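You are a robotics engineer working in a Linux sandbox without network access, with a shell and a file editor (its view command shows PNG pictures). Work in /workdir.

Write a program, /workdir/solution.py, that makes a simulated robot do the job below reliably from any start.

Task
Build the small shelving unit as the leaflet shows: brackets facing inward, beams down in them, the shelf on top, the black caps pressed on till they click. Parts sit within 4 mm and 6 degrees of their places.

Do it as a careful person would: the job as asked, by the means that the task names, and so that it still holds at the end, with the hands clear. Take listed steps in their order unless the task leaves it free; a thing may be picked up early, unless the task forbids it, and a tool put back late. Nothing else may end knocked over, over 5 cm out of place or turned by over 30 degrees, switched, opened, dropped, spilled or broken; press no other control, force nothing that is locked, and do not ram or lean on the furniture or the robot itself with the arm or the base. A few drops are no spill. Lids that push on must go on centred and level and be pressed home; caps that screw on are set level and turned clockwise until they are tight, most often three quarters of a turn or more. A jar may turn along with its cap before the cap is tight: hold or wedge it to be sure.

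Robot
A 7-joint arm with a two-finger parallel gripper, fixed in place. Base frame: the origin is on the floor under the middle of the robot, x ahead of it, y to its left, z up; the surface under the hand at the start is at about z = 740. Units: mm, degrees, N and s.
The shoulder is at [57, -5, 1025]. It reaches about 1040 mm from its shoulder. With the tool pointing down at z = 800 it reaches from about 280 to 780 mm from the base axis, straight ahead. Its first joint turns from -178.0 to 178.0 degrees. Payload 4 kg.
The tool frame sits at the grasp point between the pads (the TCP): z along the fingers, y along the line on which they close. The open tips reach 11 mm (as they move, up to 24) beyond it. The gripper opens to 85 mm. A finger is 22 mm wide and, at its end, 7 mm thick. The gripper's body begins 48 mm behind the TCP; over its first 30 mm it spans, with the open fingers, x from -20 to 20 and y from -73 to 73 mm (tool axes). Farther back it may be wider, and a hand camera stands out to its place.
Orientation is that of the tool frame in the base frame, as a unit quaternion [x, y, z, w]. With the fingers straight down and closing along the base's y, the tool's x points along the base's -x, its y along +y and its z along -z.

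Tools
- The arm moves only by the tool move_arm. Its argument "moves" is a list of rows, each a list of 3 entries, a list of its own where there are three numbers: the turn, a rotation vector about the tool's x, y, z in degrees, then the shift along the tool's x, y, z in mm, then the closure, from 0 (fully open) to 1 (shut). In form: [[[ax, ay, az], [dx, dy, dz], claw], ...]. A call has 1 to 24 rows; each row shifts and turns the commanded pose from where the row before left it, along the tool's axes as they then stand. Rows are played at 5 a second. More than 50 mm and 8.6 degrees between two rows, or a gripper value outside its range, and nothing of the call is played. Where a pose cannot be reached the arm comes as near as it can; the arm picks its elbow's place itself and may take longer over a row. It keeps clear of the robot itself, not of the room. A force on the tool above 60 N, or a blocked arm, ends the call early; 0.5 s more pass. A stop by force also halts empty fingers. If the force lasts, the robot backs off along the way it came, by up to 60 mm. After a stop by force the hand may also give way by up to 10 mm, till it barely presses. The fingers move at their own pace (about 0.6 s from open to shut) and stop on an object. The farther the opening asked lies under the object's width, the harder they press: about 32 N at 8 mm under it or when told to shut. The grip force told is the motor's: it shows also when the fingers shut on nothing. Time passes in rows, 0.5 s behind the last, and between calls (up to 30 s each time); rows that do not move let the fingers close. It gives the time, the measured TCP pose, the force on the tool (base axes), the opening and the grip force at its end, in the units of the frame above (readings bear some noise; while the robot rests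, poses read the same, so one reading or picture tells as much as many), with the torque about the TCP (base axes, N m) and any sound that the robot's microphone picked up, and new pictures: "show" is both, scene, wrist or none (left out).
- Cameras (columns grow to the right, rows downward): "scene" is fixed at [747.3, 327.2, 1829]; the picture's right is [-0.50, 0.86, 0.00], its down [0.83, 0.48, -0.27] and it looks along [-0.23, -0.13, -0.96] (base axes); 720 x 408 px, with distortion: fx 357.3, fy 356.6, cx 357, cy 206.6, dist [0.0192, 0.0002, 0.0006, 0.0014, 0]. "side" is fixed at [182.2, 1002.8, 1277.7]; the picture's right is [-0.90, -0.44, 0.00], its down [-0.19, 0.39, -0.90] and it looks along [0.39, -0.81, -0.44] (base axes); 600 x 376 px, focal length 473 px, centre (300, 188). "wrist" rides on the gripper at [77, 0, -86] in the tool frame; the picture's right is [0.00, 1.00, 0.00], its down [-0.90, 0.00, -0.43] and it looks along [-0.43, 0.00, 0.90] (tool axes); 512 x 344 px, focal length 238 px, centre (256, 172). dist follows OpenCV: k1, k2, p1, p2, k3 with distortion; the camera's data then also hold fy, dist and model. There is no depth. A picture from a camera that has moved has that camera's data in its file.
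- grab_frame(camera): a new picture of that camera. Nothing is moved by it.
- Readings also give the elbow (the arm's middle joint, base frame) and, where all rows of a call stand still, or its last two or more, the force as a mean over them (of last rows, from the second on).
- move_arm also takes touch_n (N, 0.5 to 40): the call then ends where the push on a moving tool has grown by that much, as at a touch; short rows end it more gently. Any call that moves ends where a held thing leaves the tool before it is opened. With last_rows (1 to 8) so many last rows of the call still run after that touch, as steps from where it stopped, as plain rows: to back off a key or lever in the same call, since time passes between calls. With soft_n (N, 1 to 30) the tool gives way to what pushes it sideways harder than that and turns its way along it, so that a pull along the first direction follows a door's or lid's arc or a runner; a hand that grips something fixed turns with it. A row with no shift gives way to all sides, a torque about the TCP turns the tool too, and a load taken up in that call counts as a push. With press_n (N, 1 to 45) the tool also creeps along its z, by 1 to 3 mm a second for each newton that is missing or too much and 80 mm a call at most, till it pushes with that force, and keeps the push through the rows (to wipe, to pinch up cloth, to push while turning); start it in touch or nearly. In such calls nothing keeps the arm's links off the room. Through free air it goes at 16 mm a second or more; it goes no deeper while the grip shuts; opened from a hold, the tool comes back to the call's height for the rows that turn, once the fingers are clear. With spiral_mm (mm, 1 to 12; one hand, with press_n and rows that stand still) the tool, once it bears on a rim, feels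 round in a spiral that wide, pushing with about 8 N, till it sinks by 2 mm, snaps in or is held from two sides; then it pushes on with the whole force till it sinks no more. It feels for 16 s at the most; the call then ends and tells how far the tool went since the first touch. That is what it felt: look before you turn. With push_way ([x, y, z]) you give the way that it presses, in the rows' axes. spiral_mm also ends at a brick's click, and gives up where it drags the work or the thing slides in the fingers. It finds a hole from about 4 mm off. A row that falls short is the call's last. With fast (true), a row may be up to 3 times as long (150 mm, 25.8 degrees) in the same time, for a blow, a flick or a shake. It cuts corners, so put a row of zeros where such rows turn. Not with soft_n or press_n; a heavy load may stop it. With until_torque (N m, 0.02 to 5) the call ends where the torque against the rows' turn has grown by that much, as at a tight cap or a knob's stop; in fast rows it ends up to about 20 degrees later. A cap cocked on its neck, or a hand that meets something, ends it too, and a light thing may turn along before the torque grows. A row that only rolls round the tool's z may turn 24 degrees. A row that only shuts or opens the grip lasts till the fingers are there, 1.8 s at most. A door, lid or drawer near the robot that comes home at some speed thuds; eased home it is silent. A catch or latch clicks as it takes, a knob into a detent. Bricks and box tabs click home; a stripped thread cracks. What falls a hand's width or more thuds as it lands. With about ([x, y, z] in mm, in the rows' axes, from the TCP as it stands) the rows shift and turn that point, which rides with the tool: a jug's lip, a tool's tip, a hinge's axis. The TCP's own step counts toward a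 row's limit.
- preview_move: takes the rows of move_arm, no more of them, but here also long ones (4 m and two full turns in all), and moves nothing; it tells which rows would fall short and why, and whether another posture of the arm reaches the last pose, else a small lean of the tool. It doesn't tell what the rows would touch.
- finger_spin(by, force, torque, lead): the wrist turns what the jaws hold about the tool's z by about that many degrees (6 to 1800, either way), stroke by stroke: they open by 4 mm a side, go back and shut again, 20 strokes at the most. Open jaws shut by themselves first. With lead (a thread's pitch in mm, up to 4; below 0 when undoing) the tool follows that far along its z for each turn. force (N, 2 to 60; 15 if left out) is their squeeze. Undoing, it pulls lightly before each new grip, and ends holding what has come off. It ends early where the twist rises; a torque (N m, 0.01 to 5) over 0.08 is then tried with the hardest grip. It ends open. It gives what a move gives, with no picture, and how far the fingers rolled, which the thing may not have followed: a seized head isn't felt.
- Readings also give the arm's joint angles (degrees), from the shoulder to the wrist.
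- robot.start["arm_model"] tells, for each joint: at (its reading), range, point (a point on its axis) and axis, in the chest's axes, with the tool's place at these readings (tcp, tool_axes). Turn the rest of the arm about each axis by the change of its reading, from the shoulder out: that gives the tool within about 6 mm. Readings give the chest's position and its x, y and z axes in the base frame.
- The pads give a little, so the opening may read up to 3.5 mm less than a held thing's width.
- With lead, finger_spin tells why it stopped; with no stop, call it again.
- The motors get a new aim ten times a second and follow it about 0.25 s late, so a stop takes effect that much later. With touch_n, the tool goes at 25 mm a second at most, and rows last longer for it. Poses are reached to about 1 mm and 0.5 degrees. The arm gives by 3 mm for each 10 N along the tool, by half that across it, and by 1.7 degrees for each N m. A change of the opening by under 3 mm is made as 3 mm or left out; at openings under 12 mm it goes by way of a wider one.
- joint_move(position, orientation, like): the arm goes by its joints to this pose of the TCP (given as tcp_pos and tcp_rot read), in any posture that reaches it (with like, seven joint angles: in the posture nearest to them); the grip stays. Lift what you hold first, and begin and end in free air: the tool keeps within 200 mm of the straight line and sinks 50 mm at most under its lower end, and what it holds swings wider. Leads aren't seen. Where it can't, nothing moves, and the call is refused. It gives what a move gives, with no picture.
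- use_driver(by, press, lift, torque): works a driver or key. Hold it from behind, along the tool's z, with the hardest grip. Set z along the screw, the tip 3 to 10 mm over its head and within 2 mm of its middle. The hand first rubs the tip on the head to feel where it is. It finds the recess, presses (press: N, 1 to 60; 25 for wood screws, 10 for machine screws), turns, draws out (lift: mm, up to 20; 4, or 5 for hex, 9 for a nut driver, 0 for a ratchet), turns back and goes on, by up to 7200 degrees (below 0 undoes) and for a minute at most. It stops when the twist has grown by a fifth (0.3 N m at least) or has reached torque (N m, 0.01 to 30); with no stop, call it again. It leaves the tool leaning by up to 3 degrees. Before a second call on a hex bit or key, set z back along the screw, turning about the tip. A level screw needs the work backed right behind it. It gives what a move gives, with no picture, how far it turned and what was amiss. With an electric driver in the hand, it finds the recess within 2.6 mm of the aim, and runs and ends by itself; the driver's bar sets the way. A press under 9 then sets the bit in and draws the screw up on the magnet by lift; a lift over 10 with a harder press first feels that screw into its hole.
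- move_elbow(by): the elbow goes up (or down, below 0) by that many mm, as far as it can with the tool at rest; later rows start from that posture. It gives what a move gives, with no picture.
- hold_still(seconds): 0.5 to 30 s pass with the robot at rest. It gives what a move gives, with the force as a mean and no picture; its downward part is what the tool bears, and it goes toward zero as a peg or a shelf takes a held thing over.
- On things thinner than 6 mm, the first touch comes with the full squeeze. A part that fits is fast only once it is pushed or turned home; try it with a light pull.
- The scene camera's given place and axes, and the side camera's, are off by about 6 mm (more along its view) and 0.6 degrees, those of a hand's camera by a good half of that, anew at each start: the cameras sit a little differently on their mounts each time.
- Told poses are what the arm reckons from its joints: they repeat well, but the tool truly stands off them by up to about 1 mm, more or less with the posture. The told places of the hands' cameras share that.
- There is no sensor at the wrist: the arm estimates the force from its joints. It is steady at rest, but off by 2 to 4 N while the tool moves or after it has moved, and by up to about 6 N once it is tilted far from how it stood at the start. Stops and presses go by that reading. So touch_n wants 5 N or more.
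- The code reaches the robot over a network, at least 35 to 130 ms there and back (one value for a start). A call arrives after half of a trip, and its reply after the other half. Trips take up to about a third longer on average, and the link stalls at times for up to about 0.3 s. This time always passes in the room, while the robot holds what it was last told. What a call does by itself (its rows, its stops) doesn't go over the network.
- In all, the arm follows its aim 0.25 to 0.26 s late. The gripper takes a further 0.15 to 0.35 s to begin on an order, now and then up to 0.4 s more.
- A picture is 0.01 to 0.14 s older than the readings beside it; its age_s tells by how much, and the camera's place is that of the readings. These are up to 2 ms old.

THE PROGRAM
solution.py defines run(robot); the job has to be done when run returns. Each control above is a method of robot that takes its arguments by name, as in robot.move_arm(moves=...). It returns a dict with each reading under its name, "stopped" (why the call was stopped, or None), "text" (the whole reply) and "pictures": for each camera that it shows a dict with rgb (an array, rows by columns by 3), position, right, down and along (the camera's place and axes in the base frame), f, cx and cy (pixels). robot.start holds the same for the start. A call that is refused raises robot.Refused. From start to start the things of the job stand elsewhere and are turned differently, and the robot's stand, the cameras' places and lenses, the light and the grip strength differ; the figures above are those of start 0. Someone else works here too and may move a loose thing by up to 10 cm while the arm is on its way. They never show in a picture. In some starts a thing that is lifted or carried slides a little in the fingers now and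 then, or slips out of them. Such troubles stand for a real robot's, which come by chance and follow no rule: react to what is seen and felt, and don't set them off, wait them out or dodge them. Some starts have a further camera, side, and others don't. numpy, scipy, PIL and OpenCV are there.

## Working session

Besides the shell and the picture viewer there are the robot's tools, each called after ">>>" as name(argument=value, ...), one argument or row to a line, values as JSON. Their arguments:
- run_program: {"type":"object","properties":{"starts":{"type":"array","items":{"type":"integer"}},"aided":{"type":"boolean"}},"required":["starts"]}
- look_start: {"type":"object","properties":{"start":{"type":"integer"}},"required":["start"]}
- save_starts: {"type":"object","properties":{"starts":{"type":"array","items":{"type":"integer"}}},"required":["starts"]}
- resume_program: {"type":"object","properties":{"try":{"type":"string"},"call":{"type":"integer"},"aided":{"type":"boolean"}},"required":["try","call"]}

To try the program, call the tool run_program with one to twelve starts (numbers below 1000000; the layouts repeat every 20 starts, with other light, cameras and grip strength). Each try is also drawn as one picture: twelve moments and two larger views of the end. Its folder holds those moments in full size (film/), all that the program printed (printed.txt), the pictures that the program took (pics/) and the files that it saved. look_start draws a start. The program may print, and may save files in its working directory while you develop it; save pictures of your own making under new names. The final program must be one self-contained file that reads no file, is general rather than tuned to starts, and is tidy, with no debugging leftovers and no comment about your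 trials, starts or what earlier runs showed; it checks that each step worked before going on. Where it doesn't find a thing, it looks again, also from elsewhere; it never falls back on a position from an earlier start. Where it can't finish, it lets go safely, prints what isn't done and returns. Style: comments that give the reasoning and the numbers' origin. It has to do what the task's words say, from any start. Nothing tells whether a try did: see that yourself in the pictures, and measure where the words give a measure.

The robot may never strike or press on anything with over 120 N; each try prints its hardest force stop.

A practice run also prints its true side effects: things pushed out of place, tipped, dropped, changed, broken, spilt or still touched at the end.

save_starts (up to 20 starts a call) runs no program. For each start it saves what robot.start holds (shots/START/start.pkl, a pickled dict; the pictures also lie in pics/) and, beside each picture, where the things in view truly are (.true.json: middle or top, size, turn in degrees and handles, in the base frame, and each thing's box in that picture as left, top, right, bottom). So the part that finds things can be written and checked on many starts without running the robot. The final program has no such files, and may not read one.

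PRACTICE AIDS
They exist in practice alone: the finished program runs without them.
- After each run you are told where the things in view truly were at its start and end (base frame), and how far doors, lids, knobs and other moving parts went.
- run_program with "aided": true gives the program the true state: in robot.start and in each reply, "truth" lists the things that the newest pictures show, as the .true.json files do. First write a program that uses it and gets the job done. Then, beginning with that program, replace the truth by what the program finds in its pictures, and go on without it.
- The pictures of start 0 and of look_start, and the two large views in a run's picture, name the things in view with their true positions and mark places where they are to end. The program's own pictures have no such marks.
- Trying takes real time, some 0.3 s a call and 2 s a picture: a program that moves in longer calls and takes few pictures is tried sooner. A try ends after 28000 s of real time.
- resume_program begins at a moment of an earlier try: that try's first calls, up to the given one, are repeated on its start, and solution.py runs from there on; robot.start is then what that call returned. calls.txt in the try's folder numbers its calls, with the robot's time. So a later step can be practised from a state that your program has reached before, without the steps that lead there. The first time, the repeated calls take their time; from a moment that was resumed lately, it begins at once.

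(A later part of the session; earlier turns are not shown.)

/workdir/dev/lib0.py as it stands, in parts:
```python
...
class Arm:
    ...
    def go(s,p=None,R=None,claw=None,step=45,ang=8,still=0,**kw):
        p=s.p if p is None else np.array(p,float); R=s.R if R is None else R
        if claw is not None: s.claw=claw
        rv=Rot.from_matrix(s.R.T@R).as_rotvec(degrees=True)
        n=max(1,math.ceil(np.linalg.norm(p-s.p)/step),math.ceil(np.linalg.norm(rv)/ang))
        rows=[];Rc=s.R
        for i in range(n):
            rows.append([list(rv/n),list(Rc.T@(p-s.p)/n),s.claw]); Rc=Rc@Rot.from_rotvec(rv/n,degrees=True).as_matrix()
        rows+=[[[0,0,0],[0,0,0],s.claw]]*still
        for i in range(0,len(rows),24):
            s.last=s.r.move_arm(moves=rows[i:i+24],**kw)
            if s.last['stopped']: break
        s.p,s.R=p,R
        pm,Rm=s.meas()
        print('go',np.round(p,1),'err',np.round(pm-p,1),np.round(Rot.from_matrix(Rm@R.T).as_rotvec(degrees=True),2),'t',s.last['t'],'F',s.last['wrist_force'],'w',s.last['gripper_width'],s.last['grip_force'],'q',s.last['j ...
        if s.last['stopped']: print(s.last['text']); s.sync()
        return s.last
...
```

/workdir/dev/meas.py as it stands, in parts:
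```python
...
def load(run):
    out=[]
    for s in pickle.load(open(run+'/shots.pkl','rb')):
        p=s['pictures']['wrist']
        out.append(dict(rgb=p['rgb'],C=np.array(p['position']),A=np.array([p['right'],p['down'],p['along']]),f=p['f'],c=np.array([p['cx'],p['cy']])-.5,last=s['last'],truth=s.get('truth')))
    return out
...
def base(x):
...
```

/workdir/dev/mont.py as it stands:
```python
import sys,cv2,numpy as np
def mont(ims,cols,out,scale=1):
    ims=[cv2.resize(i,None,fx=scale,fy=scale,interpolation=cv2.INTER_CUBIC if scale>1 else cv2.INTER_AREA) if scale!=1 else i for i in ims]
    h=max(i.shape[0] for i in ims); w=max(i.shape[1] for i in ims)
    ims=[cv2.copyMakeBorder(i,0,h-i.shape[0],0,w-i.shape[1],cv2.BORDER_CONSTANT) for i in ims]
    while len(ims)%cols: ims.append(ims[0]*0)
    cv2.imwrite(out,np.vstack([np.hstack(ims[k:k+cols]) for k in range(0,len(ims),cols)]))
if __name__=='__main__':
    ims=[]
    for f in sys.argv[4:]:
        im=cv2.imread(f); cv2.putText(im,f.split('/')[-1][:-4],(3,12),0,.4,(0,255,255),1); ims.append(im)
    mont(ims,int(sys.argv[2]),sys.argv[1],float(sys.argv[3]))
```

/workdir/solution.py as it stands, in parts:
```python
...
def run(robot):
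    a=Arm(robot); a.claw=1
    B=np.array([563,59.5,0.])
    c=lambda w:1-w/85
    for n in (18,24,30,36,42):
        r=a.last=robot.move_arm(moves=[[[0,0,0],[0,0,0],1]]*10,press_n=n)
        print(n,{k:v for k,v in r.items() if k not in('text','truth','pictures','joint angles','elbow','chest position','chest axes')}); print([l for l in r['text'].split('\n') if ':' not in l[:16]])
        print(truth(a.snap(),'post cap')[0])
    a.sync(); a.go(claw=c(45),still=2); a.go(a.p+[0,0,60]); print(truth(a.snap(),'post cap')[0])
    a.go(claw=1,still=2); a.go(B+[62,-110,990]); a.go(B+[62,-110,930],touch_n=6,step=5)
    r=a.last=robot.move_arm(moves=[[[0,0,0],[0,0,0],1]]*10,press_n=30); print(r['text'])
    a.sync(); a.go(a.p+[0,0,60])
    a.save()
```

View /workdir/v/a.png

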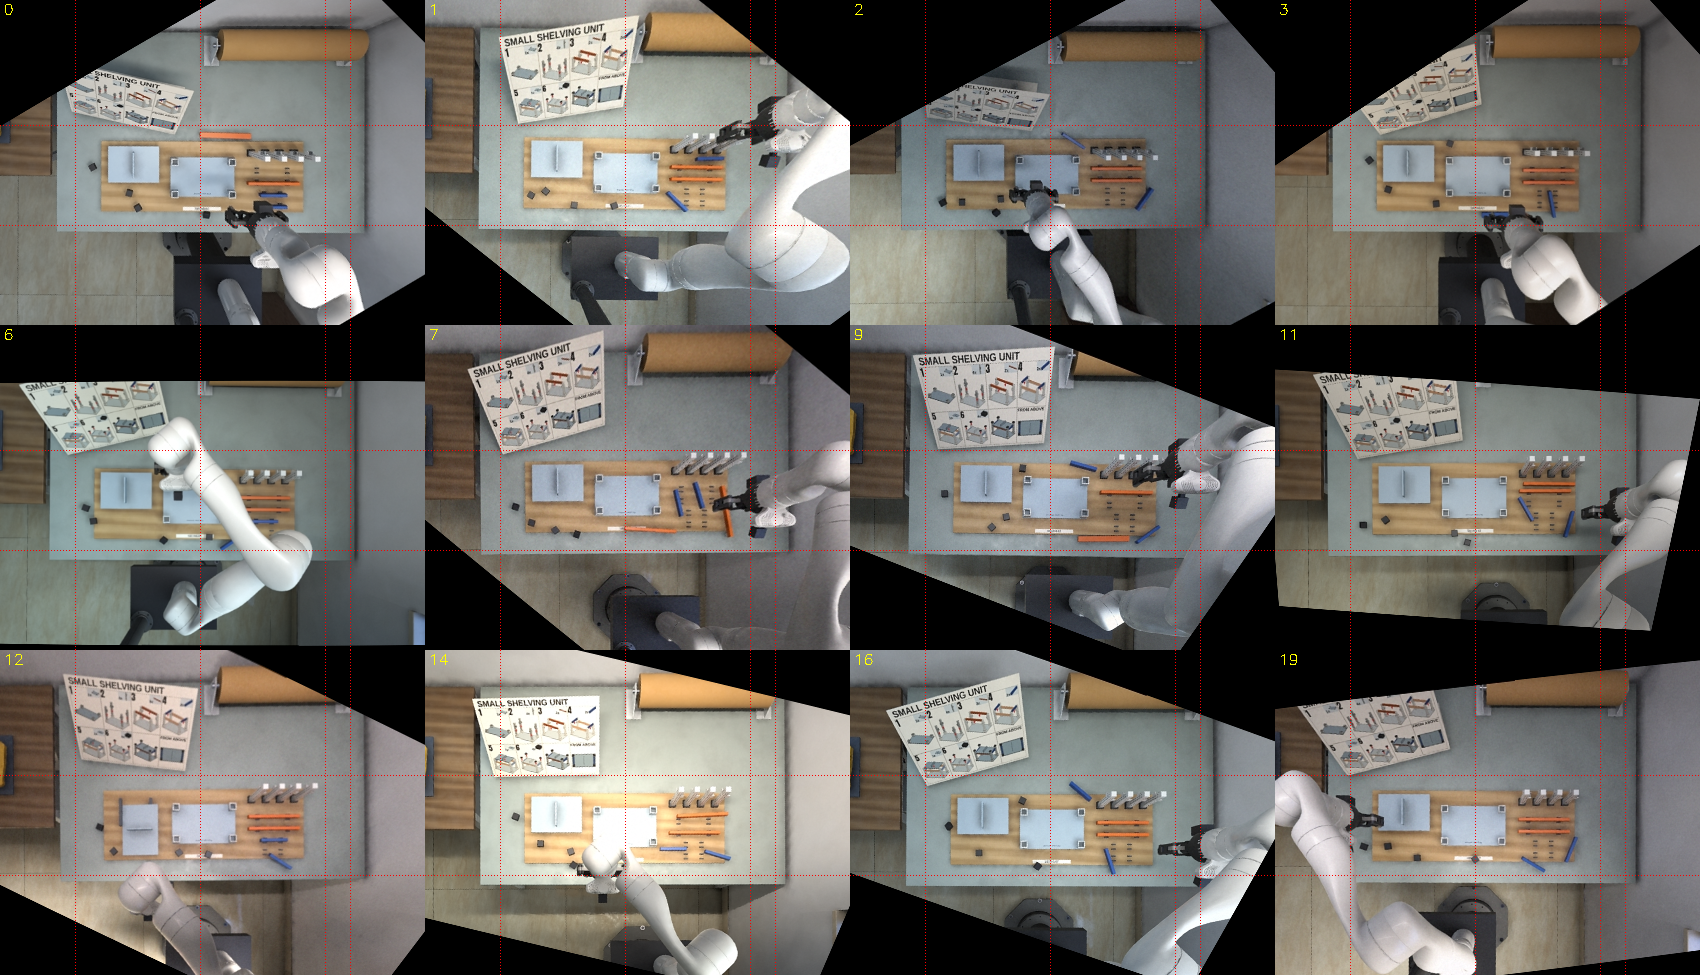

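```bash
mkdir -p /workdir/src; cd /workdir/src; df -h /workdir | tail -1; cat > 10_geometry.py <<'EOF'
"""Builds the small shelving unit: posts, long beams, short beams, shelf, caps (the leaflet's order).

Every part is modelled as a few boxes.  Its pose is found by fitting the model's edges to pictures of
the wrist camera, which is first calibrated on the unit's base.  A planner picks a grip that is free of
collisions and within reach both where the part lies and where it belongs; if there is none, the part
is turned over in steps and set down in between.  Parts go in under force guard and are checked by eye
afterwards.  Whatever has moved, slid or fallen is looked for anew.

Units are mm, degrees and N.  A pose is a 4 x 4 matrix in the robot's base frame.
"""
import itertools
import math

import cv2
import numpy as np
from scipy import ndimage
from scipy.spatial.transform import Rotation

X, Y, Z = np.eye(3)


class Trouble(Exception):
    """A step did not work out; the caller looks again and tries anew."""


# ---------------------------------------------------------------- poses

def pose(place=(0, 0, 0), axes=np.eye(3)):
    result = np.eye(4)
    result[:3, :3], result[:3, 3] = axes, place
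    return result


def spin(vector):
    """Rotation matrix of a rotation vector in degrees."""
    return cv2.Rodrigues(np.radians(np.asarray(vector, float)))[0]


def spin_vector(axes):
    return Rotation.from_matrix(axes).as_rotvec(degrees=True)


def turned(vector, place=(0, 0, 0)):
    return pose(place, spin(vector))


def inverse(frame):
    return pose(-frame[:3, :3].T @ frame[:3, 3], frame[:3, :3].T)


def apply(frame, points):
    """Points given in a frame (or in each of a stack of frames), in the frame's parent."""
    points = np.asarray(points, float)
    shift = frame[..., :3, 3] if points.ndim == 1 else frame[..., None, :3, 3]
    return points @ np.swapaxes(frame[..., :3, :3], -1, -2) + shift


def shifted(frame, by):
    return pose(by) @ frame


def twist(step):
    """The small motion [shift, rotation vector] as a pose."""
    return turned(step[3:], step[:3])


def difference(start, end):
    """The motion from one pose to another as [shift, rotation vector], in the first one's axes."""
    step = inverse(start) @ end
    return np.r_[step[:3, 3], spin_vector(step[:3, :3])]


def apart(first, second):
    """Distance and angle between two poses."""
    step = difference(first, second)
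    return np.linalg.norm(step[:3]), np.linalg.norm(step[3:])


def unit(vectors):
    return vectors / np.maximum(np.linalg.norm(vectors, axis=-1, keepdims=True), 1e-9)


def lean(direction):
    """Angle between a unit vector and straight up."""
    return np.degrees(np.arccos(np.clip(direction[..., 2], -1, 1)))


def heading(direction):
    return math.degrees(math.atan2(direction[1], direction[0]))


def wrapped(angle):
    return (angle + 180) % 360 - 180


def tool_axes(yaw, tilt=0):
    """Fingers down with the camera's side toward yaw; a tilt above 0 leans the fingertips to that side."""
    return spin(yaw * Z) @ np.diag([1., -1, -1]) @ spin(tilt * Y)


# ---------------------------------------------------------------- the kit

def block(x, y, half_x, half_y, bottom, top):
    return [[x - half_x, y - half_y, bottom], [x + half_x, y + half_y, top]]


def tube(x, y, outer, inner, bottom, top):
    """The four walls of a square tube."""
    middle, half = (outer + inner) / 2, (outer - inner) / 2
    return [wall for side in (-middle, middle) for wall in (block(x + side, y, half, outer, bottom, top),
                                                            block(x, y + side, outer, half, bottom, top))]


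def corners(box):
    return np.array(list(itertools.product(*np.transpose(box))))


class Shape:
    """A union of boxes, with points every `spacing` mm along its convex edges."""

    def __init__(self, boxes, spacing):
        self.boxes = np.array(boxes, float)
        self.corners = np.concatenate([corners(box) for box in self.boxes])
        samples = []
        for box, (i, j, k) in itertools.product(self.boxes, [(0, 1, 2), (1, 2, 0), (2, 0, 1)]):
            count = int((box[1, i] - box[0, i]) / spacing)
            for side_j, side_k, n in itertools.product((0, 1), (0, 1), range(count)):
                point = np.zeros(3)
                point[[i, j, k]] = np.interp(n + .5, [0, count], box[:, i]), box[side_j, j], box[side_k, k]
                samples.append([point, np.eye(3)[i], np.eye(3)[j] * (2 * side_j - 1), np.eye(3)[k] * (2 * side_k - 1)])
        samples = np.array(samples)
        # Where boxes join there is no edge: around a true one, three of the four quarters are empty.
        convex = np.ones(len(samples), bool)
        for a, b in ((.1, .1), (.1, -.1), (-.1, .1)):
            probes = (samples[:, 0] + a * samples[:, 2] + b * samples[:, 3])[:, None]
            convex &= ~((probes > self.boxes[:, 0]) & (probes < self.boxes[:, 1])).all(2).any(1)
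        self.points, self.tangents, self.normals = samples[convex, 0], samples[convex, 1], samples[convex, 2:]


class Solids:
    """The boxes of several things, placed in the room."""

    def __init__(self, things):
        rows = [(thing.pose[:3, :3], apply(thing.pose, box.mean(0)), (box[1] - box[0]) / 2, thing)
                for thing in things for box in thing.shape.boxes]
        self.axes, self.middles, self.halves = (np.array([row[n] for row in rows]) for n in range(3))
        self.owners = [row[3] for row in rows]

    def _near(self, low, high):
        reach = np.einsum('nij,nj->ni', np.abs(self.axes), self.halves)
        return np.flatnonzero(((self.middles + reach > low) & (self.middles - reach < high)).all(1))

    def clearance(self, centres, radii, enough=30.):
        """Least gap between the boxes and a set of balls (or each of a stack of sets), up to `enough`."""
        gaps = np.full(centres.shape[:-1], enough)
        flat = centres.reshape(-1, 3)
        spread = np.max(radii) + enough
        for n in self._near(flat.min(0) - spread, flat.max(0) + spread):
            outside = np.abs((centres - self.middles[n]) @ self.axes[n]) - self.halves[n]
            beyond = np.maximum(outside, 0)
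            distance = np.sqrt(np.einsum('...i,...i', beyond, beyond))
            gaps = np.minimum(gaps, np.where(distance > 0, distance, -1.) - radii)
        return gaps.min(-1)

    def entry(self, n, origin, rays, shrink=0.):
        """Multiples of the rays at which they enter box n; infinite where they miss it."""
        start, local = (origin - self.middles[n]) @ self.axes[n], rays @ self.axes[n]
        local = np.where(np.abs(local) < 1e-9, 1e-9, local)
        half = np.sign(local) * (self.halves[n] - shrink)
        first, last = ((-half - start) / local).max(-1), ((half - start) / local).min(-1)
        return np.where((first < last) & (first > 0), first, np.inf)

    def hide(self, eye, points):
        """Which of the points lie behind a box.  The boxes shrink a little, so as not to hide their own edges."""
        hidden = np.zeros(len(points), bool)
        if len(points):
            for n in self._near(np.minimum(points.min(0), eye), np.maximum(points.max(0), eye)):
                hidden |= self.entry(n, eye, points - eye, shrink=.4) < 1
        return hidden


class Thing:
    """Something in the room.  Its tint is the colour class by which it is told from its surroundings."""

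    def __init__(self, name, shape, at, tint=None):
        self.name, self.shape, self.pose, self.tint = name, shape, at, tint

    def at(self, other_pose):
        return Thing(self.name, self.shape, other_pose, self.tint)


# The kit's dimensions, as measured in close-ups.  The base and the board have their origin in the middle
# of the face where they meet, x pointing away from the robot and y to its left.
TABLE_HEIGHT = 740.
BOARD_THICKNESS, PLATE_THICKNESS, SOCKET_TOP = 9., 8., 34.
SOCKET_X, SOCKET_Y = 62., 110.
POST_LENGTH, POST_WIDTH = 160., 18.
BRACKET_FLOOR = 104.  # over the post's foot
BEAM_WIDTH, BEAM_HEIGHT = 12., 22.
CAP_WIDTH, CAP_HEIGHT = 25., 16.
CORNERS = [(1, 1), (-1, 1), (1, -1), (-1, -1)]
HOLDERS = [(95., -190. - 56 * n) for n in range(4)]

BASE = Shape([block(0, 0, 77.6, 125.5, 0, PLATE_THICKNESS)]
             + [wall for x, y in CORNERS
                for wall in tube(x * SOCKET_X, y * SOCKET_Y, 13.3, 10.6, PLATE_THICKNESS, SOCKET_TOP)], 3)
BOARD = Shape([block(0, 0, 139.7, 399.7, -BOARD_THICKNESS, 0)], 8)
# What is fixed on the board, all of it black: post holders, rails for the shelf, clips for the beams.
FIXTURES = Shape([wall for x, y in HOLDERS for wall in tube(x, y, 13.6, 9.6, 0, 14)]
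                 + [block(50, 270 + side * 60, 55, 6, 0, 14) for side in (-1, 1)]
                 + [block(x + side * 9.4, -275 + end * reach, 2.1, 7, 0, 6)
                    for x, reach in ((25, 60.3), (-21.6, 60.3), (-68, 31.5), (-114.4, 31.5))
                    for side in (-1, 1) for end in (-1, 1)], 4)
# The table ends 85 mm before the board and 180 mm to its left.
TABLE = Shape([block(170, -35, 395, 615, -40, -BOARD_THICKNESS)], 200)
# Room that the hand stays out of: the wall to the right, and the leaflet, which stands behind the
# board's left half and leans back by a little over half its height.
KEEP_OUT = Shape([block(0, -740, 900, 100, -100, 900)]
                 + [block(457 + .55 * z, 290, 300, 280, z - 10, z + 20) for z in range(0, 270, 30)], 200)

# A post has its origin in its middle, z up, and its brackets (a floor and two cheeks) toward x and y.
_BRACKET = [[[9, -9, 20], [20, 9, 24]], [[9, 7.2, 24], [20, 9, 40]], [[9, -9, 24], [20, -7.2, 40]]]
POST = Shape([block(0, 0, 9, 9, -79.5, 79.5)] + _BRACKET + [np.array(box)[:, [1, 0, 2]] for box in _BRACKET], 2.5)
# Beams lie along their x and stand on a narrow face.
LONG_BEAM = Shape([block(0, 0, 100.5, 6, -11, 11)], 2.5)
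SHORT_BEAM = Shape([block(0, 0, 52.5, 6, -11, 11)], 2)
# The shelf's origin is in the middle of its plate's underside; it has a fin on top and two lips below.
SHELF = Shape([block(0, 0, 71, 100, 0, 3), block(0, 0, 49.5, 3, 3, 31)]
              + [block(side * 70, 0, 1, 100, -5, 0) for side in (-1, 1)], 4)
# A cap is open toward its -z.
CAP = Shape([block(0, 0, 12.5, 12.5, -8, 8)], 1.5)


EOF
cat > 20_arm.py <<'EOF'
# ---------------------------------------------------------------- the hand's shape

FULL_OPENING = 85.
CAMERA_PLACE = np.array([77., 0, -86])


def tip_reach(width):
    """How far the fingertips stand beyond the TCP: they swing on 57 mm links, from 11 mm (open) to 24."""
    return 24 - 53 * (1 - math.sqrt(1 - ((width / 2 - 5) / 57) ** 2))


def hand_balls(width):
    """Balls that fill the hand at this opening, in the tool frame: (centres, radii)."""
    tip, inner = tip_reach(width), width / 2
    finger = [(x, inner + 3.5, tip - back, 3.5) for x in (-7.5, -2.5, 2.5, 7.5) for back in (3.5, 9, 16, 24, 33)]
    finger += [(x, inner + y, tip - .3, .3) for x in (-10.7, 10.7) for y in (.3, 6.7)]
    finger += [(0, inner + 8, tip - back, 6) for back in (22, 32)]
    finger += [(x, inner + y, tip - 49, 12) for x in (-7, 7) for y in (13, 23)]
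    finger += [(x, (inner + 84) / 2, (tip - 127) / 2, 13) for x in (-4, 4)]
    finger += [(0, 22, -72, 23), (0, 47, -74, 21)]
    body = [(0, 0, -72, 24), (0, 0, -100, 40), (0, 0, -130, 42)] + [(0, 0, z, 50) for z in range(-170, -340, -40)]
    cameras = [(82, 0, -97, 30), (50, 0, -115, 22), (55, -20, -175, 32), (55, 20, -175, 32)]
    balls = np.array(finger + [(x, -y, z, r) for x, y, z, r in finger] + body + cameras, float)
    return balls[:, :3], balls[:, 3]


def hand_hulls(width):
    """Point sets in the tool frame whose outlines cover the hand in the wrist camera's picture."""
    tip, inner = tip_reach(width), width / 2
    pad = corners([[-11, inner, tip - 38], [11, inner + 7.5, tip]])
    rib = corners([[-8, inner + 4, tip - 40], [8, inner + 15, tip - 12]])
    knuckle = corners([[-20, inner + 1, tip - 56], [20, inner + 18, tip - 36]])
    joint = corners([[-15, inner + 12, tip - 58], [15, inner + 34, tip - 41]])
    finger = [pad, rib, np.r_[rib[:2] * [-1, 1, 1], rib[6:], joint],
              np.r_[knuckle, corners([[-20, 6, -80], [20, 20, -70]])],
              np.r_[joint, corners([[-15, 40, -85], [15, 70, -58]])]]
    return finger + [hull * [1, -1, 1] for hull in finger] + [corners([[-20, -40, -80], [20, 40, -47]])]


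# ---------------------------------------------------------------- the arm

class Kinematics:
    """The arm as a ball shoulder, an elbow and a ball wrist.  That is true to about 2 degrees a joint,
    which is enough to tell beforehand whether a pose or a path is within reach."""

    AXES = (Z, Y, -Z, Y, -Z, Y, -Z)
    # The elbow stays clear of stretched, where forces read badly; the upper arm hardly leans back, as
    # the scene camera's pole stands behind the robot.
    OWN_LIMITS = {1: (-30, 126), 3: (8, 145)}

    def __init__(self, start):
        model = start['arm_model']
        points = np.array(model['point']) + start['chest position']
        tcp = np.array(model['tcp']) + start['chest position']
        self.shoulder = np.r_[points[0, :2], points[1, 2]]
        self.upper, self.fore, self.hand = np.linalg.norm(np.diff([*points[1::2], tcp], axis=0), axis=1)
        self.limits = np.array([self.OWN_LIMITS.get(n, limits) for n, limits in enumerate(model['range'])], float)

    def forward(self, joints):
        """The tool's pose and the Jacobian (mm and radians) at these joint angles."""
        axes, place, lines = np.eye(3), self.shoulder, []
        for axis, angle, link in zip(self.AXES, joints, (0, self.upper, 0, self.fore, 0, self.hand, 0)):
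            lines.append((place, axes @ axis))
            axes = axes @ spin(axis * angle)
            place = place + axes[:, 2] * link
        points, directions = np.swapaxes(lines, 0, 1)
        return pose(place, axes * [-1, -1, 1]), np.c_[np.cross(directions, place - points), directions].T

    def wrist(self, tools):
        return tools[..., :3, 3] - self.hand * tools[..., :3, 2] - self.shoulder

    def postures(self, tools, swivel):
        """Joint angles for a stack of tool poses, with the elbow swung by `swivel` from its highest place."""
        wrist = self.wrist(tools)
        span = np.linalg.norm(wrist, axis=1, keepdims=True)
        along = wrist / span
        side = unit(np.cross(Z, along))
        out = math.cos(math.radians(swivel)) * np.cross(along, side) + math.sin(math.radians(swivel)) * side
        cosine = np.clip((span ** 2 + self.upper ** 2 - self.fore ** 2) / (2 * span * self.upper), -1, 1)
        upper = cosine * along + np.sqrt(1 - cosine ** 2) * out
        fore = unit(wrist - self.upper * upper)
        hinge = np.cross(out, along)
        shoulder_axis = unit(np.cross(Z, upper))
        shoulder_axis *= np.sign((shoulder_axis * side).sum(1, keepdims=True))
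        wrist_axis = unit(np.cross(fore, tools[:, :3, 2]))

        def angle(first, second, about):
            return np.degrees(np.arctan2((np.cross(first, second) * about).sum(-1), (first * second).sum(-1)))

        return np.stack([angle(Y, shoulder_axis, Z), angle(Z, upper, shoulder_axis),
                         angle(shoulder_axis, hinge, -upper), angle(upper, fore, hinge),
                         angle(hinge, wrist_axis, -fore), angle(fore, tools[:, :3, 2], wrist_axis),
                         angle(wrist_axis, -tools[:, :3, 1], -tools[:, :3, 2])], axis=1)

    def margin(self, joints):
        """Degrees left to the nearest limit.  The wrist must not straighten either: it would flip there."""
        left = np.minimum(joints - self.limits[:, 0], self.limits[:, 1] - joints).min(-1)
        return np.minimum(left, joints[..., 5] - 8)

    def ease(self, tools):
        """The margin at each of these poses with the elbow at its best, less a little for swinging it."""
        return np.max([self.margin(self.postures(tools, swivel)) - abs(swivel) / 12
                       for swivel in (0, -20, 20, -40, 40)], axis=0)

    def track(self, joints, path):
        """Follows a path with the least joint motion, as the robot does: (last joint angles, least margin)."""
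        joints, least = np.array(joints, float), np.inf
        for target in path:
            for _ in range(2):
                now, jacobian = self.forward(joints)
                error = np.r_[target[:3, 3] - now[:3, 3], np.radians(spin_vector(target[:3, :3] @ now[:3, :3].T))]
                joints += np.degrees(jacobian.T @ np.linalg.solve(jacobian @ jacobian.T + 1e-4 * np.eye(6), error))
            least = min(least, self.margin(joints))
            if least < 0:
                break
        return joints, least

    def within_reach(self, tool, nearest=275., farthest=712.):
        """The pose moved level toward or away from the shoulder, till the wrist is that far from it."""
        wrist = self.wrist(tool)
        span = np.clip(np.linalg.norm(wrist), nearest, farthest)
        level = math.sqrt(max(span ** 2 - wrist[2] ** 2, 1))
        return shifted(tool, np.r_[unit(wrist[:2]) * level - wrist[:2], 0])


def line(start, end, step=45., turn=8.):
    """Poses on the straight way from start (left out) to end, at most `step` mm and `turn` degrees apart."""
    motion = difference(start, end)
    count = max(1, math.ceil(np.linalg.norm(motion[:3]) / step), math.ceil(np.linalg.norm(motion[3:]) / turn))
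    return [start @ twist(motion * n / count) for n in range(1, count + 1)]


class Arm:
    """The robot's controls in terms of poses.  Rows are relative to the commanded pose, so that is kept as `aim`."""

    def __init__(self, robot):
        self.robot, self.reading = robot, robot.start
        self.aim = self.pose
        self.closure = float(np.clip(1 - self.width / FULL_OPENING, 0, 1))

    @property
    def pose(self):
        return pose(self.reading['tcp_pos'], Rotation.from_quat(self.reading['tcp_rot']).as_matrix())

    @property
    def joints(self):
        return np.array(self.reading['joint angles'])

    @property
    def width(self):
        return self.reading['gripper_width']

    @property
    def force(self):
        return np.array(self.reading['wrist_force'])

    def _play(self, steps, **options):
        rows = [[step[3:].tolist(), step[:3].tolist(), self.closure] for step in steps]
        self.reading = self.robot.move_arm(moves=rows, **options)
        if self.reading['stopped']:
            self.aim = self.pose
        return self.reading['stopped']

    def follow(self, path, touch=None, pressing=False):
        """Moves through the poses and tells whether a touch of that many N ended the move.
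        Any other stop is trouble, and so is falling short, unless the tool is meant to press on something."""
        path = [step for start, end in zip([self.aim] + path, path) for step in line(start, end, 49, 8.4)]
        for first in range(0, len(path), 24):
            part = path[first:first + 24]
            steps = [difference(start, end) for start, end in zip([self.aim] + part, part)]
            self.aim = part[-1]
            stopped = self._play(steps, **({'touch_n': touch} if touch else {}))
            if stopped and touch and 'as much as was asked' in stopped:
                return True
            if stopped:
                raise Trouble(stopped.split(';')[0])
            distance, angle = apart(self.aim, self.pose)
            if not (pressing or touch) and (distance > 6 or angle > 3):
                self.aim = self.pose
                raise Trouble('the arm fell short')
        return False

    def move(self, goal, step=45., **options):
        return self.follow(line(self.aim, goal, step), **options)

    def swing(self, goal, joints):
        """Goes to a pose by the joints, which sets the posture and makes the commanded pose known exactly."""
        try:
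            self.reading = self.robot.joint_move(position=goal[:3, 3].tolist(), like=joints.tolist(),
                                                 orientation=Rotation.from_matrix(goal[:3, :3]).as_quat().tolist())
        except self.robot.Refused as refusal:
            raise Trouble(f'joint move refused: {refusal}') from None
        self.aim = goal
        if self.reading['stopped'] or apart(goal, self.pose)[0] > 6:
            self.aim = self.pose
            raise Trouble('joint move stopped')

    def set_opening(self, width):
        """Lets the fingers go to this opening during the next move."""
        self.closure = float(np.clip(1 - width / FULL_OPENING, 0, 1))

    def fingers(self, width):
        """Drives the fingers to this opening (0 is the hardest grip) and waits for them."""
        self.set_opening(width)
        self._play([np.zeros(6)] * 3)


EOF
cat > 30_sight.py <<'EOF'
# ---------------------------------------------------------------- pictures

def camera_pose(picture):
    axes = np.array([picture['right'], picture['down'], picture['along']]).T
    return pose(picture['position'], Rotation.from_matrix(axes).as_matrix())


def sample(image, places):
    """The image's values at an array of (column, row) places with two leading dimensions."""
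    places = np.ascontiguousarray(places, np.float32)
    return cv2.remap(image, places, None, cv2.INTER_LINEAR, borderMode=cv2.BORDER_REPLICATE)


def ramp(values, low, high):
    return np.clip((values - low) / (high - low), 0, 1).astype(np.float32)


class Camera:
    """The wrist camera.  Its told mount is off by some mm; `error` holds that, once it is calibrated."""

    def __init__(self, picture, tool):
        self.told_mount = inverse(tool) @ camera_pose(picture)
        self.error = np.eye(4)
        self.focal = picture['f']
        self.centre = np.array([picture['cx'], picture['cy']]) - .5
        self.size = np.array(picture['rgb'].shape[1::-1])
        columns, rows = np.meshgrid(*(np.arange(n) for n in self.size))
        self.rays = self.ray(np.stack([columns, rows], -1))

    @property
    def mount(self):
        return self.told_mount @ self.error

    def ray(self, pixels):
        flat = (np.asarray(pixels) - self.centre) / self.focal
        return np.concatenate([flat, np.ones_like(flat[..., :1])], -1)

    def project(self, points):
        """Pixels of points in the camera's frame; those behind the camera land far outside the picture."""
        return points[..., :2] / np.maximum(points[..., 2:], 1) * self.focal + self.centre

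    def open_sight(self, width):
        """Mask of the pixels that the hand leaves free at this opening."""
        covered = np.ones(self.size[::-1], np.uint8)
        covered[1:-1, 1:-1] = 0
        for hull in hand_hulls(width):
            pixels = self.project(apply(inverse(self.mount), hull))
            cv2.fillConvexPoly(covered, cv2.convexHull(np.round(pixels).astype(np.int32)), 1)
        return cv2.dilate(covered, np.ones((5, 5), np.uint8)) == 0

    def free(self, sight, pixels):
        pixels = np.clip(np.round(pixels), 0, self.size - 1).astype(int)
        return sight[pixels[..., 1], pixels[..., 0]]


class View:
    """A picture of the wrist camera."""

    def __init__(self, camera, picture, width):
        self.camera, self.width, self.rgb = camera, width, picture['rgb']
        # The camera's axes are told with one more digit than the tool's, so the tool's pose is taken from them.
        self.tool = camera_pose(picture) @ inverse(camera.told_mount)
        self.smooth = cv2.GaussianBlur(self.rgb.astype(np.float32), (0, 0), .7)
        self.slopes = [cv2.Sobel(self.smooth, cv2.CV_32F, dx, 1 - dx, scale=1 / 8) for dx in (1, 0)]
        # Most of a picture is plain, so its median slope is the grain; an edge has to stand out from that.
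        self.faint = 2 + 3 * np.median(np.linalg.norm(self.slopes[0], axis=2))
        self.sight = camera.open_sight(width)
        self.tints = {}

    @property
    def eye(self):
        return self.tool @ self.camera.mount


def find_board(pictures, middle=(500, 50), span=800, cell=5):
    """The board's rough pose and how well it matched: it is the warm-coloured oblong around the cold base."""
    grid = np.arange(-span, span + 1., cell)
    points = np.stack(np.broadcast_arrays(grid[:, None] + middle[0], grid + middle[1], TABLE_HEIGHT + 9), -1)
    total, count = np.zeros(points.shape[:2]), np.zeros(points.shape[:2])
    for picture in pictures:
        local = apply(inverse(camera_pose(picture)), points.reshape(-1, 3)).reshape(points.shape)
        flat = local[..., :2] / np.maximum(local[..., 2:], 1)
        radial = 1 + picture.get('dist', [0])[0] * (flat ** 2).sum(-1, keepdims=True)
        pixels = flat * radial * picture['f'] + [picture['cx'] - .5, picture['cy'] - .5]
        colour = np.log(sample(picture['rgb'], pixels) + 20.)
        seen = ((pixels > 0) & (pixels < picture['rgb'].shape[1::-1])).all(-1) & (np.abs(flat) < 1.5).all(-1)
        if seen.any():
            warmth = colour[..., 0] - colour[..., 2]
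            total += seen * np.clip(warmth - np.percentile(warmth[seen], 30), 0, .5)
            count += seen
    warmth = (total / np.maximum(count, 1)).astype(np.float32)
    half = 470 // cell
    offsets = np.stack(np.meshgrid(*[np.arange(-half, half + 1.) * cell] * 2, indexing='ij'), -1)
    best = (-1, None)
    for yaw in np.arange(-45, 45.1, 1.5):
        x, y = np.moveaxis(offsets @ spin(yaw * Z)[:2, :2], -1, 0)
        wood = (abs(x) < 140) & (abs(y) < 400) & ~((abs(x) < 78) & (abs(y) < 126))
        cold = (abs(x) < 180) & (abs(y) < 440) & ~wood
        wood &= ~((x > -25) & (x < 125) & (y > 165) & (y < 375))  # the shelf's rack may be full or empty
        pattern = (wood / wood.sum() - cold / cold.sum()).astype(np.float32)
        _, match, _, (j, i) = cv2.minMaxLoc(cv2.filter2D(warmth, -1, pattern, borderType=cv2.BORDER_CONSTANT))
        best = max(best, (match, turned(yaw * Z, points[i, j])), key=lambda entry: entry[0])
    return best[1], best[0]


# ---------------------------------------------------------------- fitting edges

class Edges:
    """The edges of a thing that a view should show, each with the likeliest edge found near it in the picture."""

    def __init__(self, view, thing, reach, others=None):
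        shape, eye, camera = thing.shape, view.eye, view.camera
        to_camera = inverse(eye) @ thing.pose
        facing = np.einsum('nkj,nj->nk', shape.normals, inverse(to_camera)[:3, 3] - shape.points) > 0
        local = apply(to_camera, shape.points)
        pixels = camera.project(local)
        shown = np.flatnonzero(facing.any(1) & (local[:, 2] > 30) & camera.free(view.sight, pixels))
        for solids in (Solids([thing]) if len(shape.boxes) > 1 else None, others):
            if solids:
                shown = shown[~solids.hide(eye[:3, 3], apply(thing.pose, shape.points[shown]))]
        self.count = len(shown)
        self.points, self.local, pixels = shape.points[shown], local[shown], pixels[shown]
        self.outline = ~facing[shown].all(1)
        along = camera.project(self.local + shape.tangents[shown] @ to_camera[:3, :3].T) - pixels
        outward = camera.project(self.local + shape.normals[shown].sum(1) @ to_camera[:3, :3].T) - pixels
        across = unit(along)[:, ::-1] * [1, -1]
        across *= np.where((across * outward).sum(1, keepdims=True) < 0, -1, 1)
        # How far each edge moves across itself in the picture, in pixels, for a mm in the camera's frame.
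        self.pull = np.c_[across, -(across * self.local[:, :2]).sum(1) / self.local[:, 2]] \
            * camera.focal / self.local[:, 2:]
        own_pull = self.pull @ to_camera[:3, :3]
        self.jacobian = np.c_[own_pull, np.radians(np.cross(self.points, own_pull))]
        # Edges seen nearly end-on crowd their points together; inner edges are often too faint to see.
        self.worth = np.minimum(1, np.linalg.norm(along, axis=1) * self.local[:, 2] / camera.focal) \
            * np.where(self.outline, 1, .4)
        self.offset, self.strength = self._search(view, thing.tint, pixels, across, reach)

    def _search(self, view, tint, pixels, across, reach):
        if not self.count:
            return np.zeros(0), np.zeros(0)
        steps = np.arange(-math.ceil(reach) - 1., math.ceil(reach) + 2)
        places = pixels[:, None] + across[:, None] * steps[:, None]
        right, down = (sample(slope, places) for slope in view.slopes)
        a, b = across[:, None, :1], across[:, None, 1:]
        slope = np.linalg.norm(right * a + down * b, axis=2)
        clean = np.maximum(slope - .7 * np.linalg.norm(right * b - down * a, axis=2), 0)
        strength = clean ** 2 / (clean ** 2 + view.faint ** 2)
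        if tint in view.tints:  # on the outline, the thing's colour has to end
            inside, outside = (sample(view.tints[tint], places + side * across[:, None]) for side in (-2.5, 2.5))
            strength *= np.where(self.outline[:, None], ramp(inside - outside, -.05, .5), inside * outside)
        peak = (slope[:, 1:-1] > slope[:, :-2]) & (slope[:, 1:-1] >= slope[:, 2:])
        strength = strength[:, 1:-1] * peak * view.camera.free(view.sight, places[:, 1:-1])
        best = np.argmax(strength * slope[:, 1:-1] ** .5 * np.exp(-(steps[1:-1] / reach) ** 2), axis=1)
        rows = np.arange(self.count)
        before, at, after = (slope[rows, best + n] for n in range(3))
        between = np.clip((before - after) / np.minimum(2 * (before - 2 * at + after), -1e-6), -.5, .5)
        return steps[best + 1] + between, strength[rows, best]

    def weights(self, residuals, reach):
        """Weights for least squares.  Neighbouring points err alike, so each counts as if it erred by 1.5 px."""
        return self.worth * self.strength / (1 + (residuals / max(.7, reach / 3)) ** 2) ** 2 / 1.5 ** 2

    def support(self):
        """(Worth of the edge points that the picture bears out, worth of all)."""
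        return (self.worth * self.strength * np.exp(-.5 * (self.offset / 1.2) ** 2)).sum(), self.worth.sum()


def trust(sigmas, frame=np.eye(4)):
    """Information matrix of a prior whose sigmas (mm, degrees) hold in `frame`, given in the thing's own frame."""
    axes, place = frame[:3, :3].T, frame[:3, 3]
    carry = np.block([[axes, np.radians(axes @ np.cross(np.eye(3), place).T)], [np.zeros((3, 3)), axes]])
    return carry.T @ np.diag(1 / np.square(sigmas)) @ carry


LOOSE = trust([20, 20, 20, 30, 30, 30])
FINE, WIDE = (4, 2.5, 2), (9, 6, 4, 2.5, 2)  # reaches of the edge search in pixels, round by round


def support(thing, views, others=None):
    """The share of a thing's edges that the views bear out; 0 if they show hardly any."""
    found, total = np.sum([Edges(view, thing, 2, others).support() for view in views], axis=0)
    return found / max(total, 15)


def fit(thing, views, others=None, prior=LOOSE, reaches=WIDE):
    """The thing moved so that its edges lie on those in the views, and their support there."""
    fitted = thing
    for reach in reaches:
        found = [Edges(view, fitted, reach, others) for view in views]
        gone, step = difference(thing.pose, fitted.pose), np.zeros(6)
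        for _ in range(4):
            matrix, vector = prior.copy(), -prior @ gone
            for edges in found:
                weighted = edges.jacobian.T * edges.weights(edges.offset - edges.jacobian @ step, reach)
                matrix += weighted @ edges.jacobian
                vector += weighted @ edges.offset
            step = np.linalg.solve(matrix, vector)
        fitted = fitted.at(fitted.pose @ twist(step))
    return fitted, support(fitted, views, others)


def calibrate(base, views, others):
    """Fits the base's pose and the error of the camera's mount together, from views of the base all round."""
    camera = views[0].camera
    level = turned(heading(base.pose[:3, 0]) * Z, np.r_[base.pose[:2, 3], TABLE_HEIGHT + BOARD_THICKNESS])
    # The base lies level on a table of about the told height; the mount is true to some 4 mm and 0.4 degrees.
    prior = np.diag(1 / np.square([30, 30, .5, .03, .03, 10, 4, 4, 4, .4, .4, .4]))
    for reach in (9, 7, 5, 4, 3, 2, 2):
        found = [Edges(view, base, reach, others) for view in views]
        gone, step = np.r_[difference(level, base.pose), difference(np.eye(4), camera.error)], np.zeros(12)
        for _ in range(4):
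            matrix, vector = prior.copy(), -prior @ gone
            for edges in found:
                jacobian = np.c_[edges.jacobian, -edges.pull, -np.radians(np.cross(edges.local, edges.pull))]
                weighted = jacobian.T * edges.weights(edges.offset - jacobian @ step, reach)
                matrix += weighted @ jacobian
                vector += weighted @ edges.offset
            step = np.linalg.solve(matrix, vector)
        base, camera.error = base.at(base.pose @ twist(step[:6])), camera.error @ twist(step[6:])
    for view in views:
        view.sight = camera.open_sight(view.width)
    return base, support(base, views, others)


EOF
cat > ../dev/t1.py <<'EOF'
import sys,pickle,json,time; exec(''.join(open('../src/'+f).read() for f in ('10_geometry.py','20_arm.py','30_sight.py')))
from mont import mont
for i in range(40):
    s=pickle.load(open(f'../shots/{i}/start.pkl','rb')); t=json.load(open(f'../shots/{i}/pics/000_scene.true.json'))['things']; c=[x for x in t if x['name']=='shelving post'][0]['centre']; B=np.array([c[0]-101,c[1]+195])
    T,m=find_board([s['pictures']['scene']]); print(i,(T[:2,3]-B).round(),round(heading(T[:3,0]),1),round(m,2),end=' | ')
k=Kinematics(s); q=np.array([20,30,-25,80,30,60,-70.]); T,_=k.forward(q); print()
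for sw in(-20,0,20): qq=k.postures(T[None],sw)[0]; print(qq.round(),np.round(apart(k.forward(qq)[0],T),3))
print(k.forward(s['joint angles'])[0].round(2),s['tcp_pos'])
S=pickle.load(open('../runs/005_start17/shots.pkl','rb')); s=pickle.load(open('../shots/17/start.pkl','rb'))
cam=Camera(s['pictures']['wrist'],pose(s['tcp_pos'],Rotation.from_quat(s['tcp_rot']).as_matrix()))
V=[View(cam,x['pictures']['wrist'],x['last']['gripper_width']) for x in S]
t=time.time(); b,sc=calibrate(Thing('base',BASE,pose([565,62,749])),[V[0],V[8],V[9],V[10]],None); print(time.time()-t,b.pose[:3,3],sc,difference(np.eye(4),cam.error).round(2))
ims=[]
for n in (0,2,4,7,8,13):
    im=V[n].rgb[...,::-1].copy(); m=cam.open_sight(V[n].width); im=np.clip(im*1.5,0,255).astype('u1'); im[m&~cv2.erode(m.astype('u1'),np.ones((3,3))).astype(bool)]=(0,0,255); ims.append(im[160:])
mont(ims,3,'../v/a.png',1.2)
EOF
cd ../dev; time python3 t1.py
```

```text
/dev/vda        252G  1.6G   80G   2% /
0 [-3.  0.] 0.0 0.33 | 1 [2. 6.] -1.5 0.35 | 2 [ 7. 20.] 0.0 0.34 | 3 [-3. -5.] 0.0 0.36 | 4 [-3.  5.] 0.0 0.37 | 5 [-8.  5.] 0.0 0.32 | 6 [-13.  26.] 0.0 0.27 | 7 [12.  0.] -1.5 0.33 | 8 [ -3. -15.] -1.5 0.33 | 9 [  2. -15.] -1.5 0.34 | 10 [7. 0.] 1.5 0.23 | 11 [7. 5.] 0.0 0.36 | 12 [  2. -15.] 1.5 0.3 | 13 [2. 0.] 0.0 0.3 | 14 [-13.   5.] 0.0 0.31 | 15 [ 2. -5.] 0.0 0.35 | 16 [-18.  -5.] 0.0 0.38 | 17 [-3.  6.] 1.5 0.35 | 18 [2. 6.] 0.0 0.37 | 19 [-3.  5.] 0.0 0.37 | 20 [-3. -5.] 0.0 0.32 | 21 [-3.  0.] -1.5 0.32 | 22 [ 2. 15.] 0.0 0.37 | 23 [ 2. -9.] 0.0 0.38 | 24 [-2.  6.] -1.5 0.34 | 25 [-3.  0.] -1.5 0.36 | 26 [ 2. -5.] 0.0 0.36 | 27 [ 17. -10.] 0.0 0.32 | 28 [12. -5.] -1.5 0.34 | 29 [ 2. -5.] -1.5 0.26 | 30 [-3.  5.] 1.5 0.31 | 31 [ -8. -10.] -1.5 0.31 | 32 [ 2. 10.] 0.0 0.33 | 33 [2. 5.] 0.0 0.35 | 34 [-7. 21.]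 0.0 0.35 | 35 [ 7. 10.] -1.5 0.36 | 36 [-8.  0.] 0.0 0.29 | 37 [-8. 10.] 0.0 0.31 | 38 [-3. -5.] -1.5 0.32 | 39 [-8.  0.] 0.0 0.3 | 
[ 14.  32. -35.  80.  36.  62. -74.] [0. 0.]
[ 35.  28.  -0.  80.  15.  56. -59.] [0. 0.]
[ 56.  32.  35.  80.  -9.  55. -41.] [0. 0.]
[[-1.00000e+00 -0.00000e+00  0.00000e+00  4.18040e+02]
 [-0.00000e+00  1.00000e+00 -0.00000e+00  2.05820e+02]
 [-0.00000e+00 -0.00000e+00 -1.00000e+00  1.08528e+03]
 [ 0.00000e+00  0.00000e+00  0.00000e+00  1.00000e+00]] [411.4, 204.8, 1087.2]
0.06759405136108398 [562.83920443  60.35652882 749.0622754 ] 0.8833946629447421 [-1.6   1.88  5.13 -0.09 -0.03 -0.16]
real	0m15.677s
user	0m19.262s
sys	0m0.604s
```

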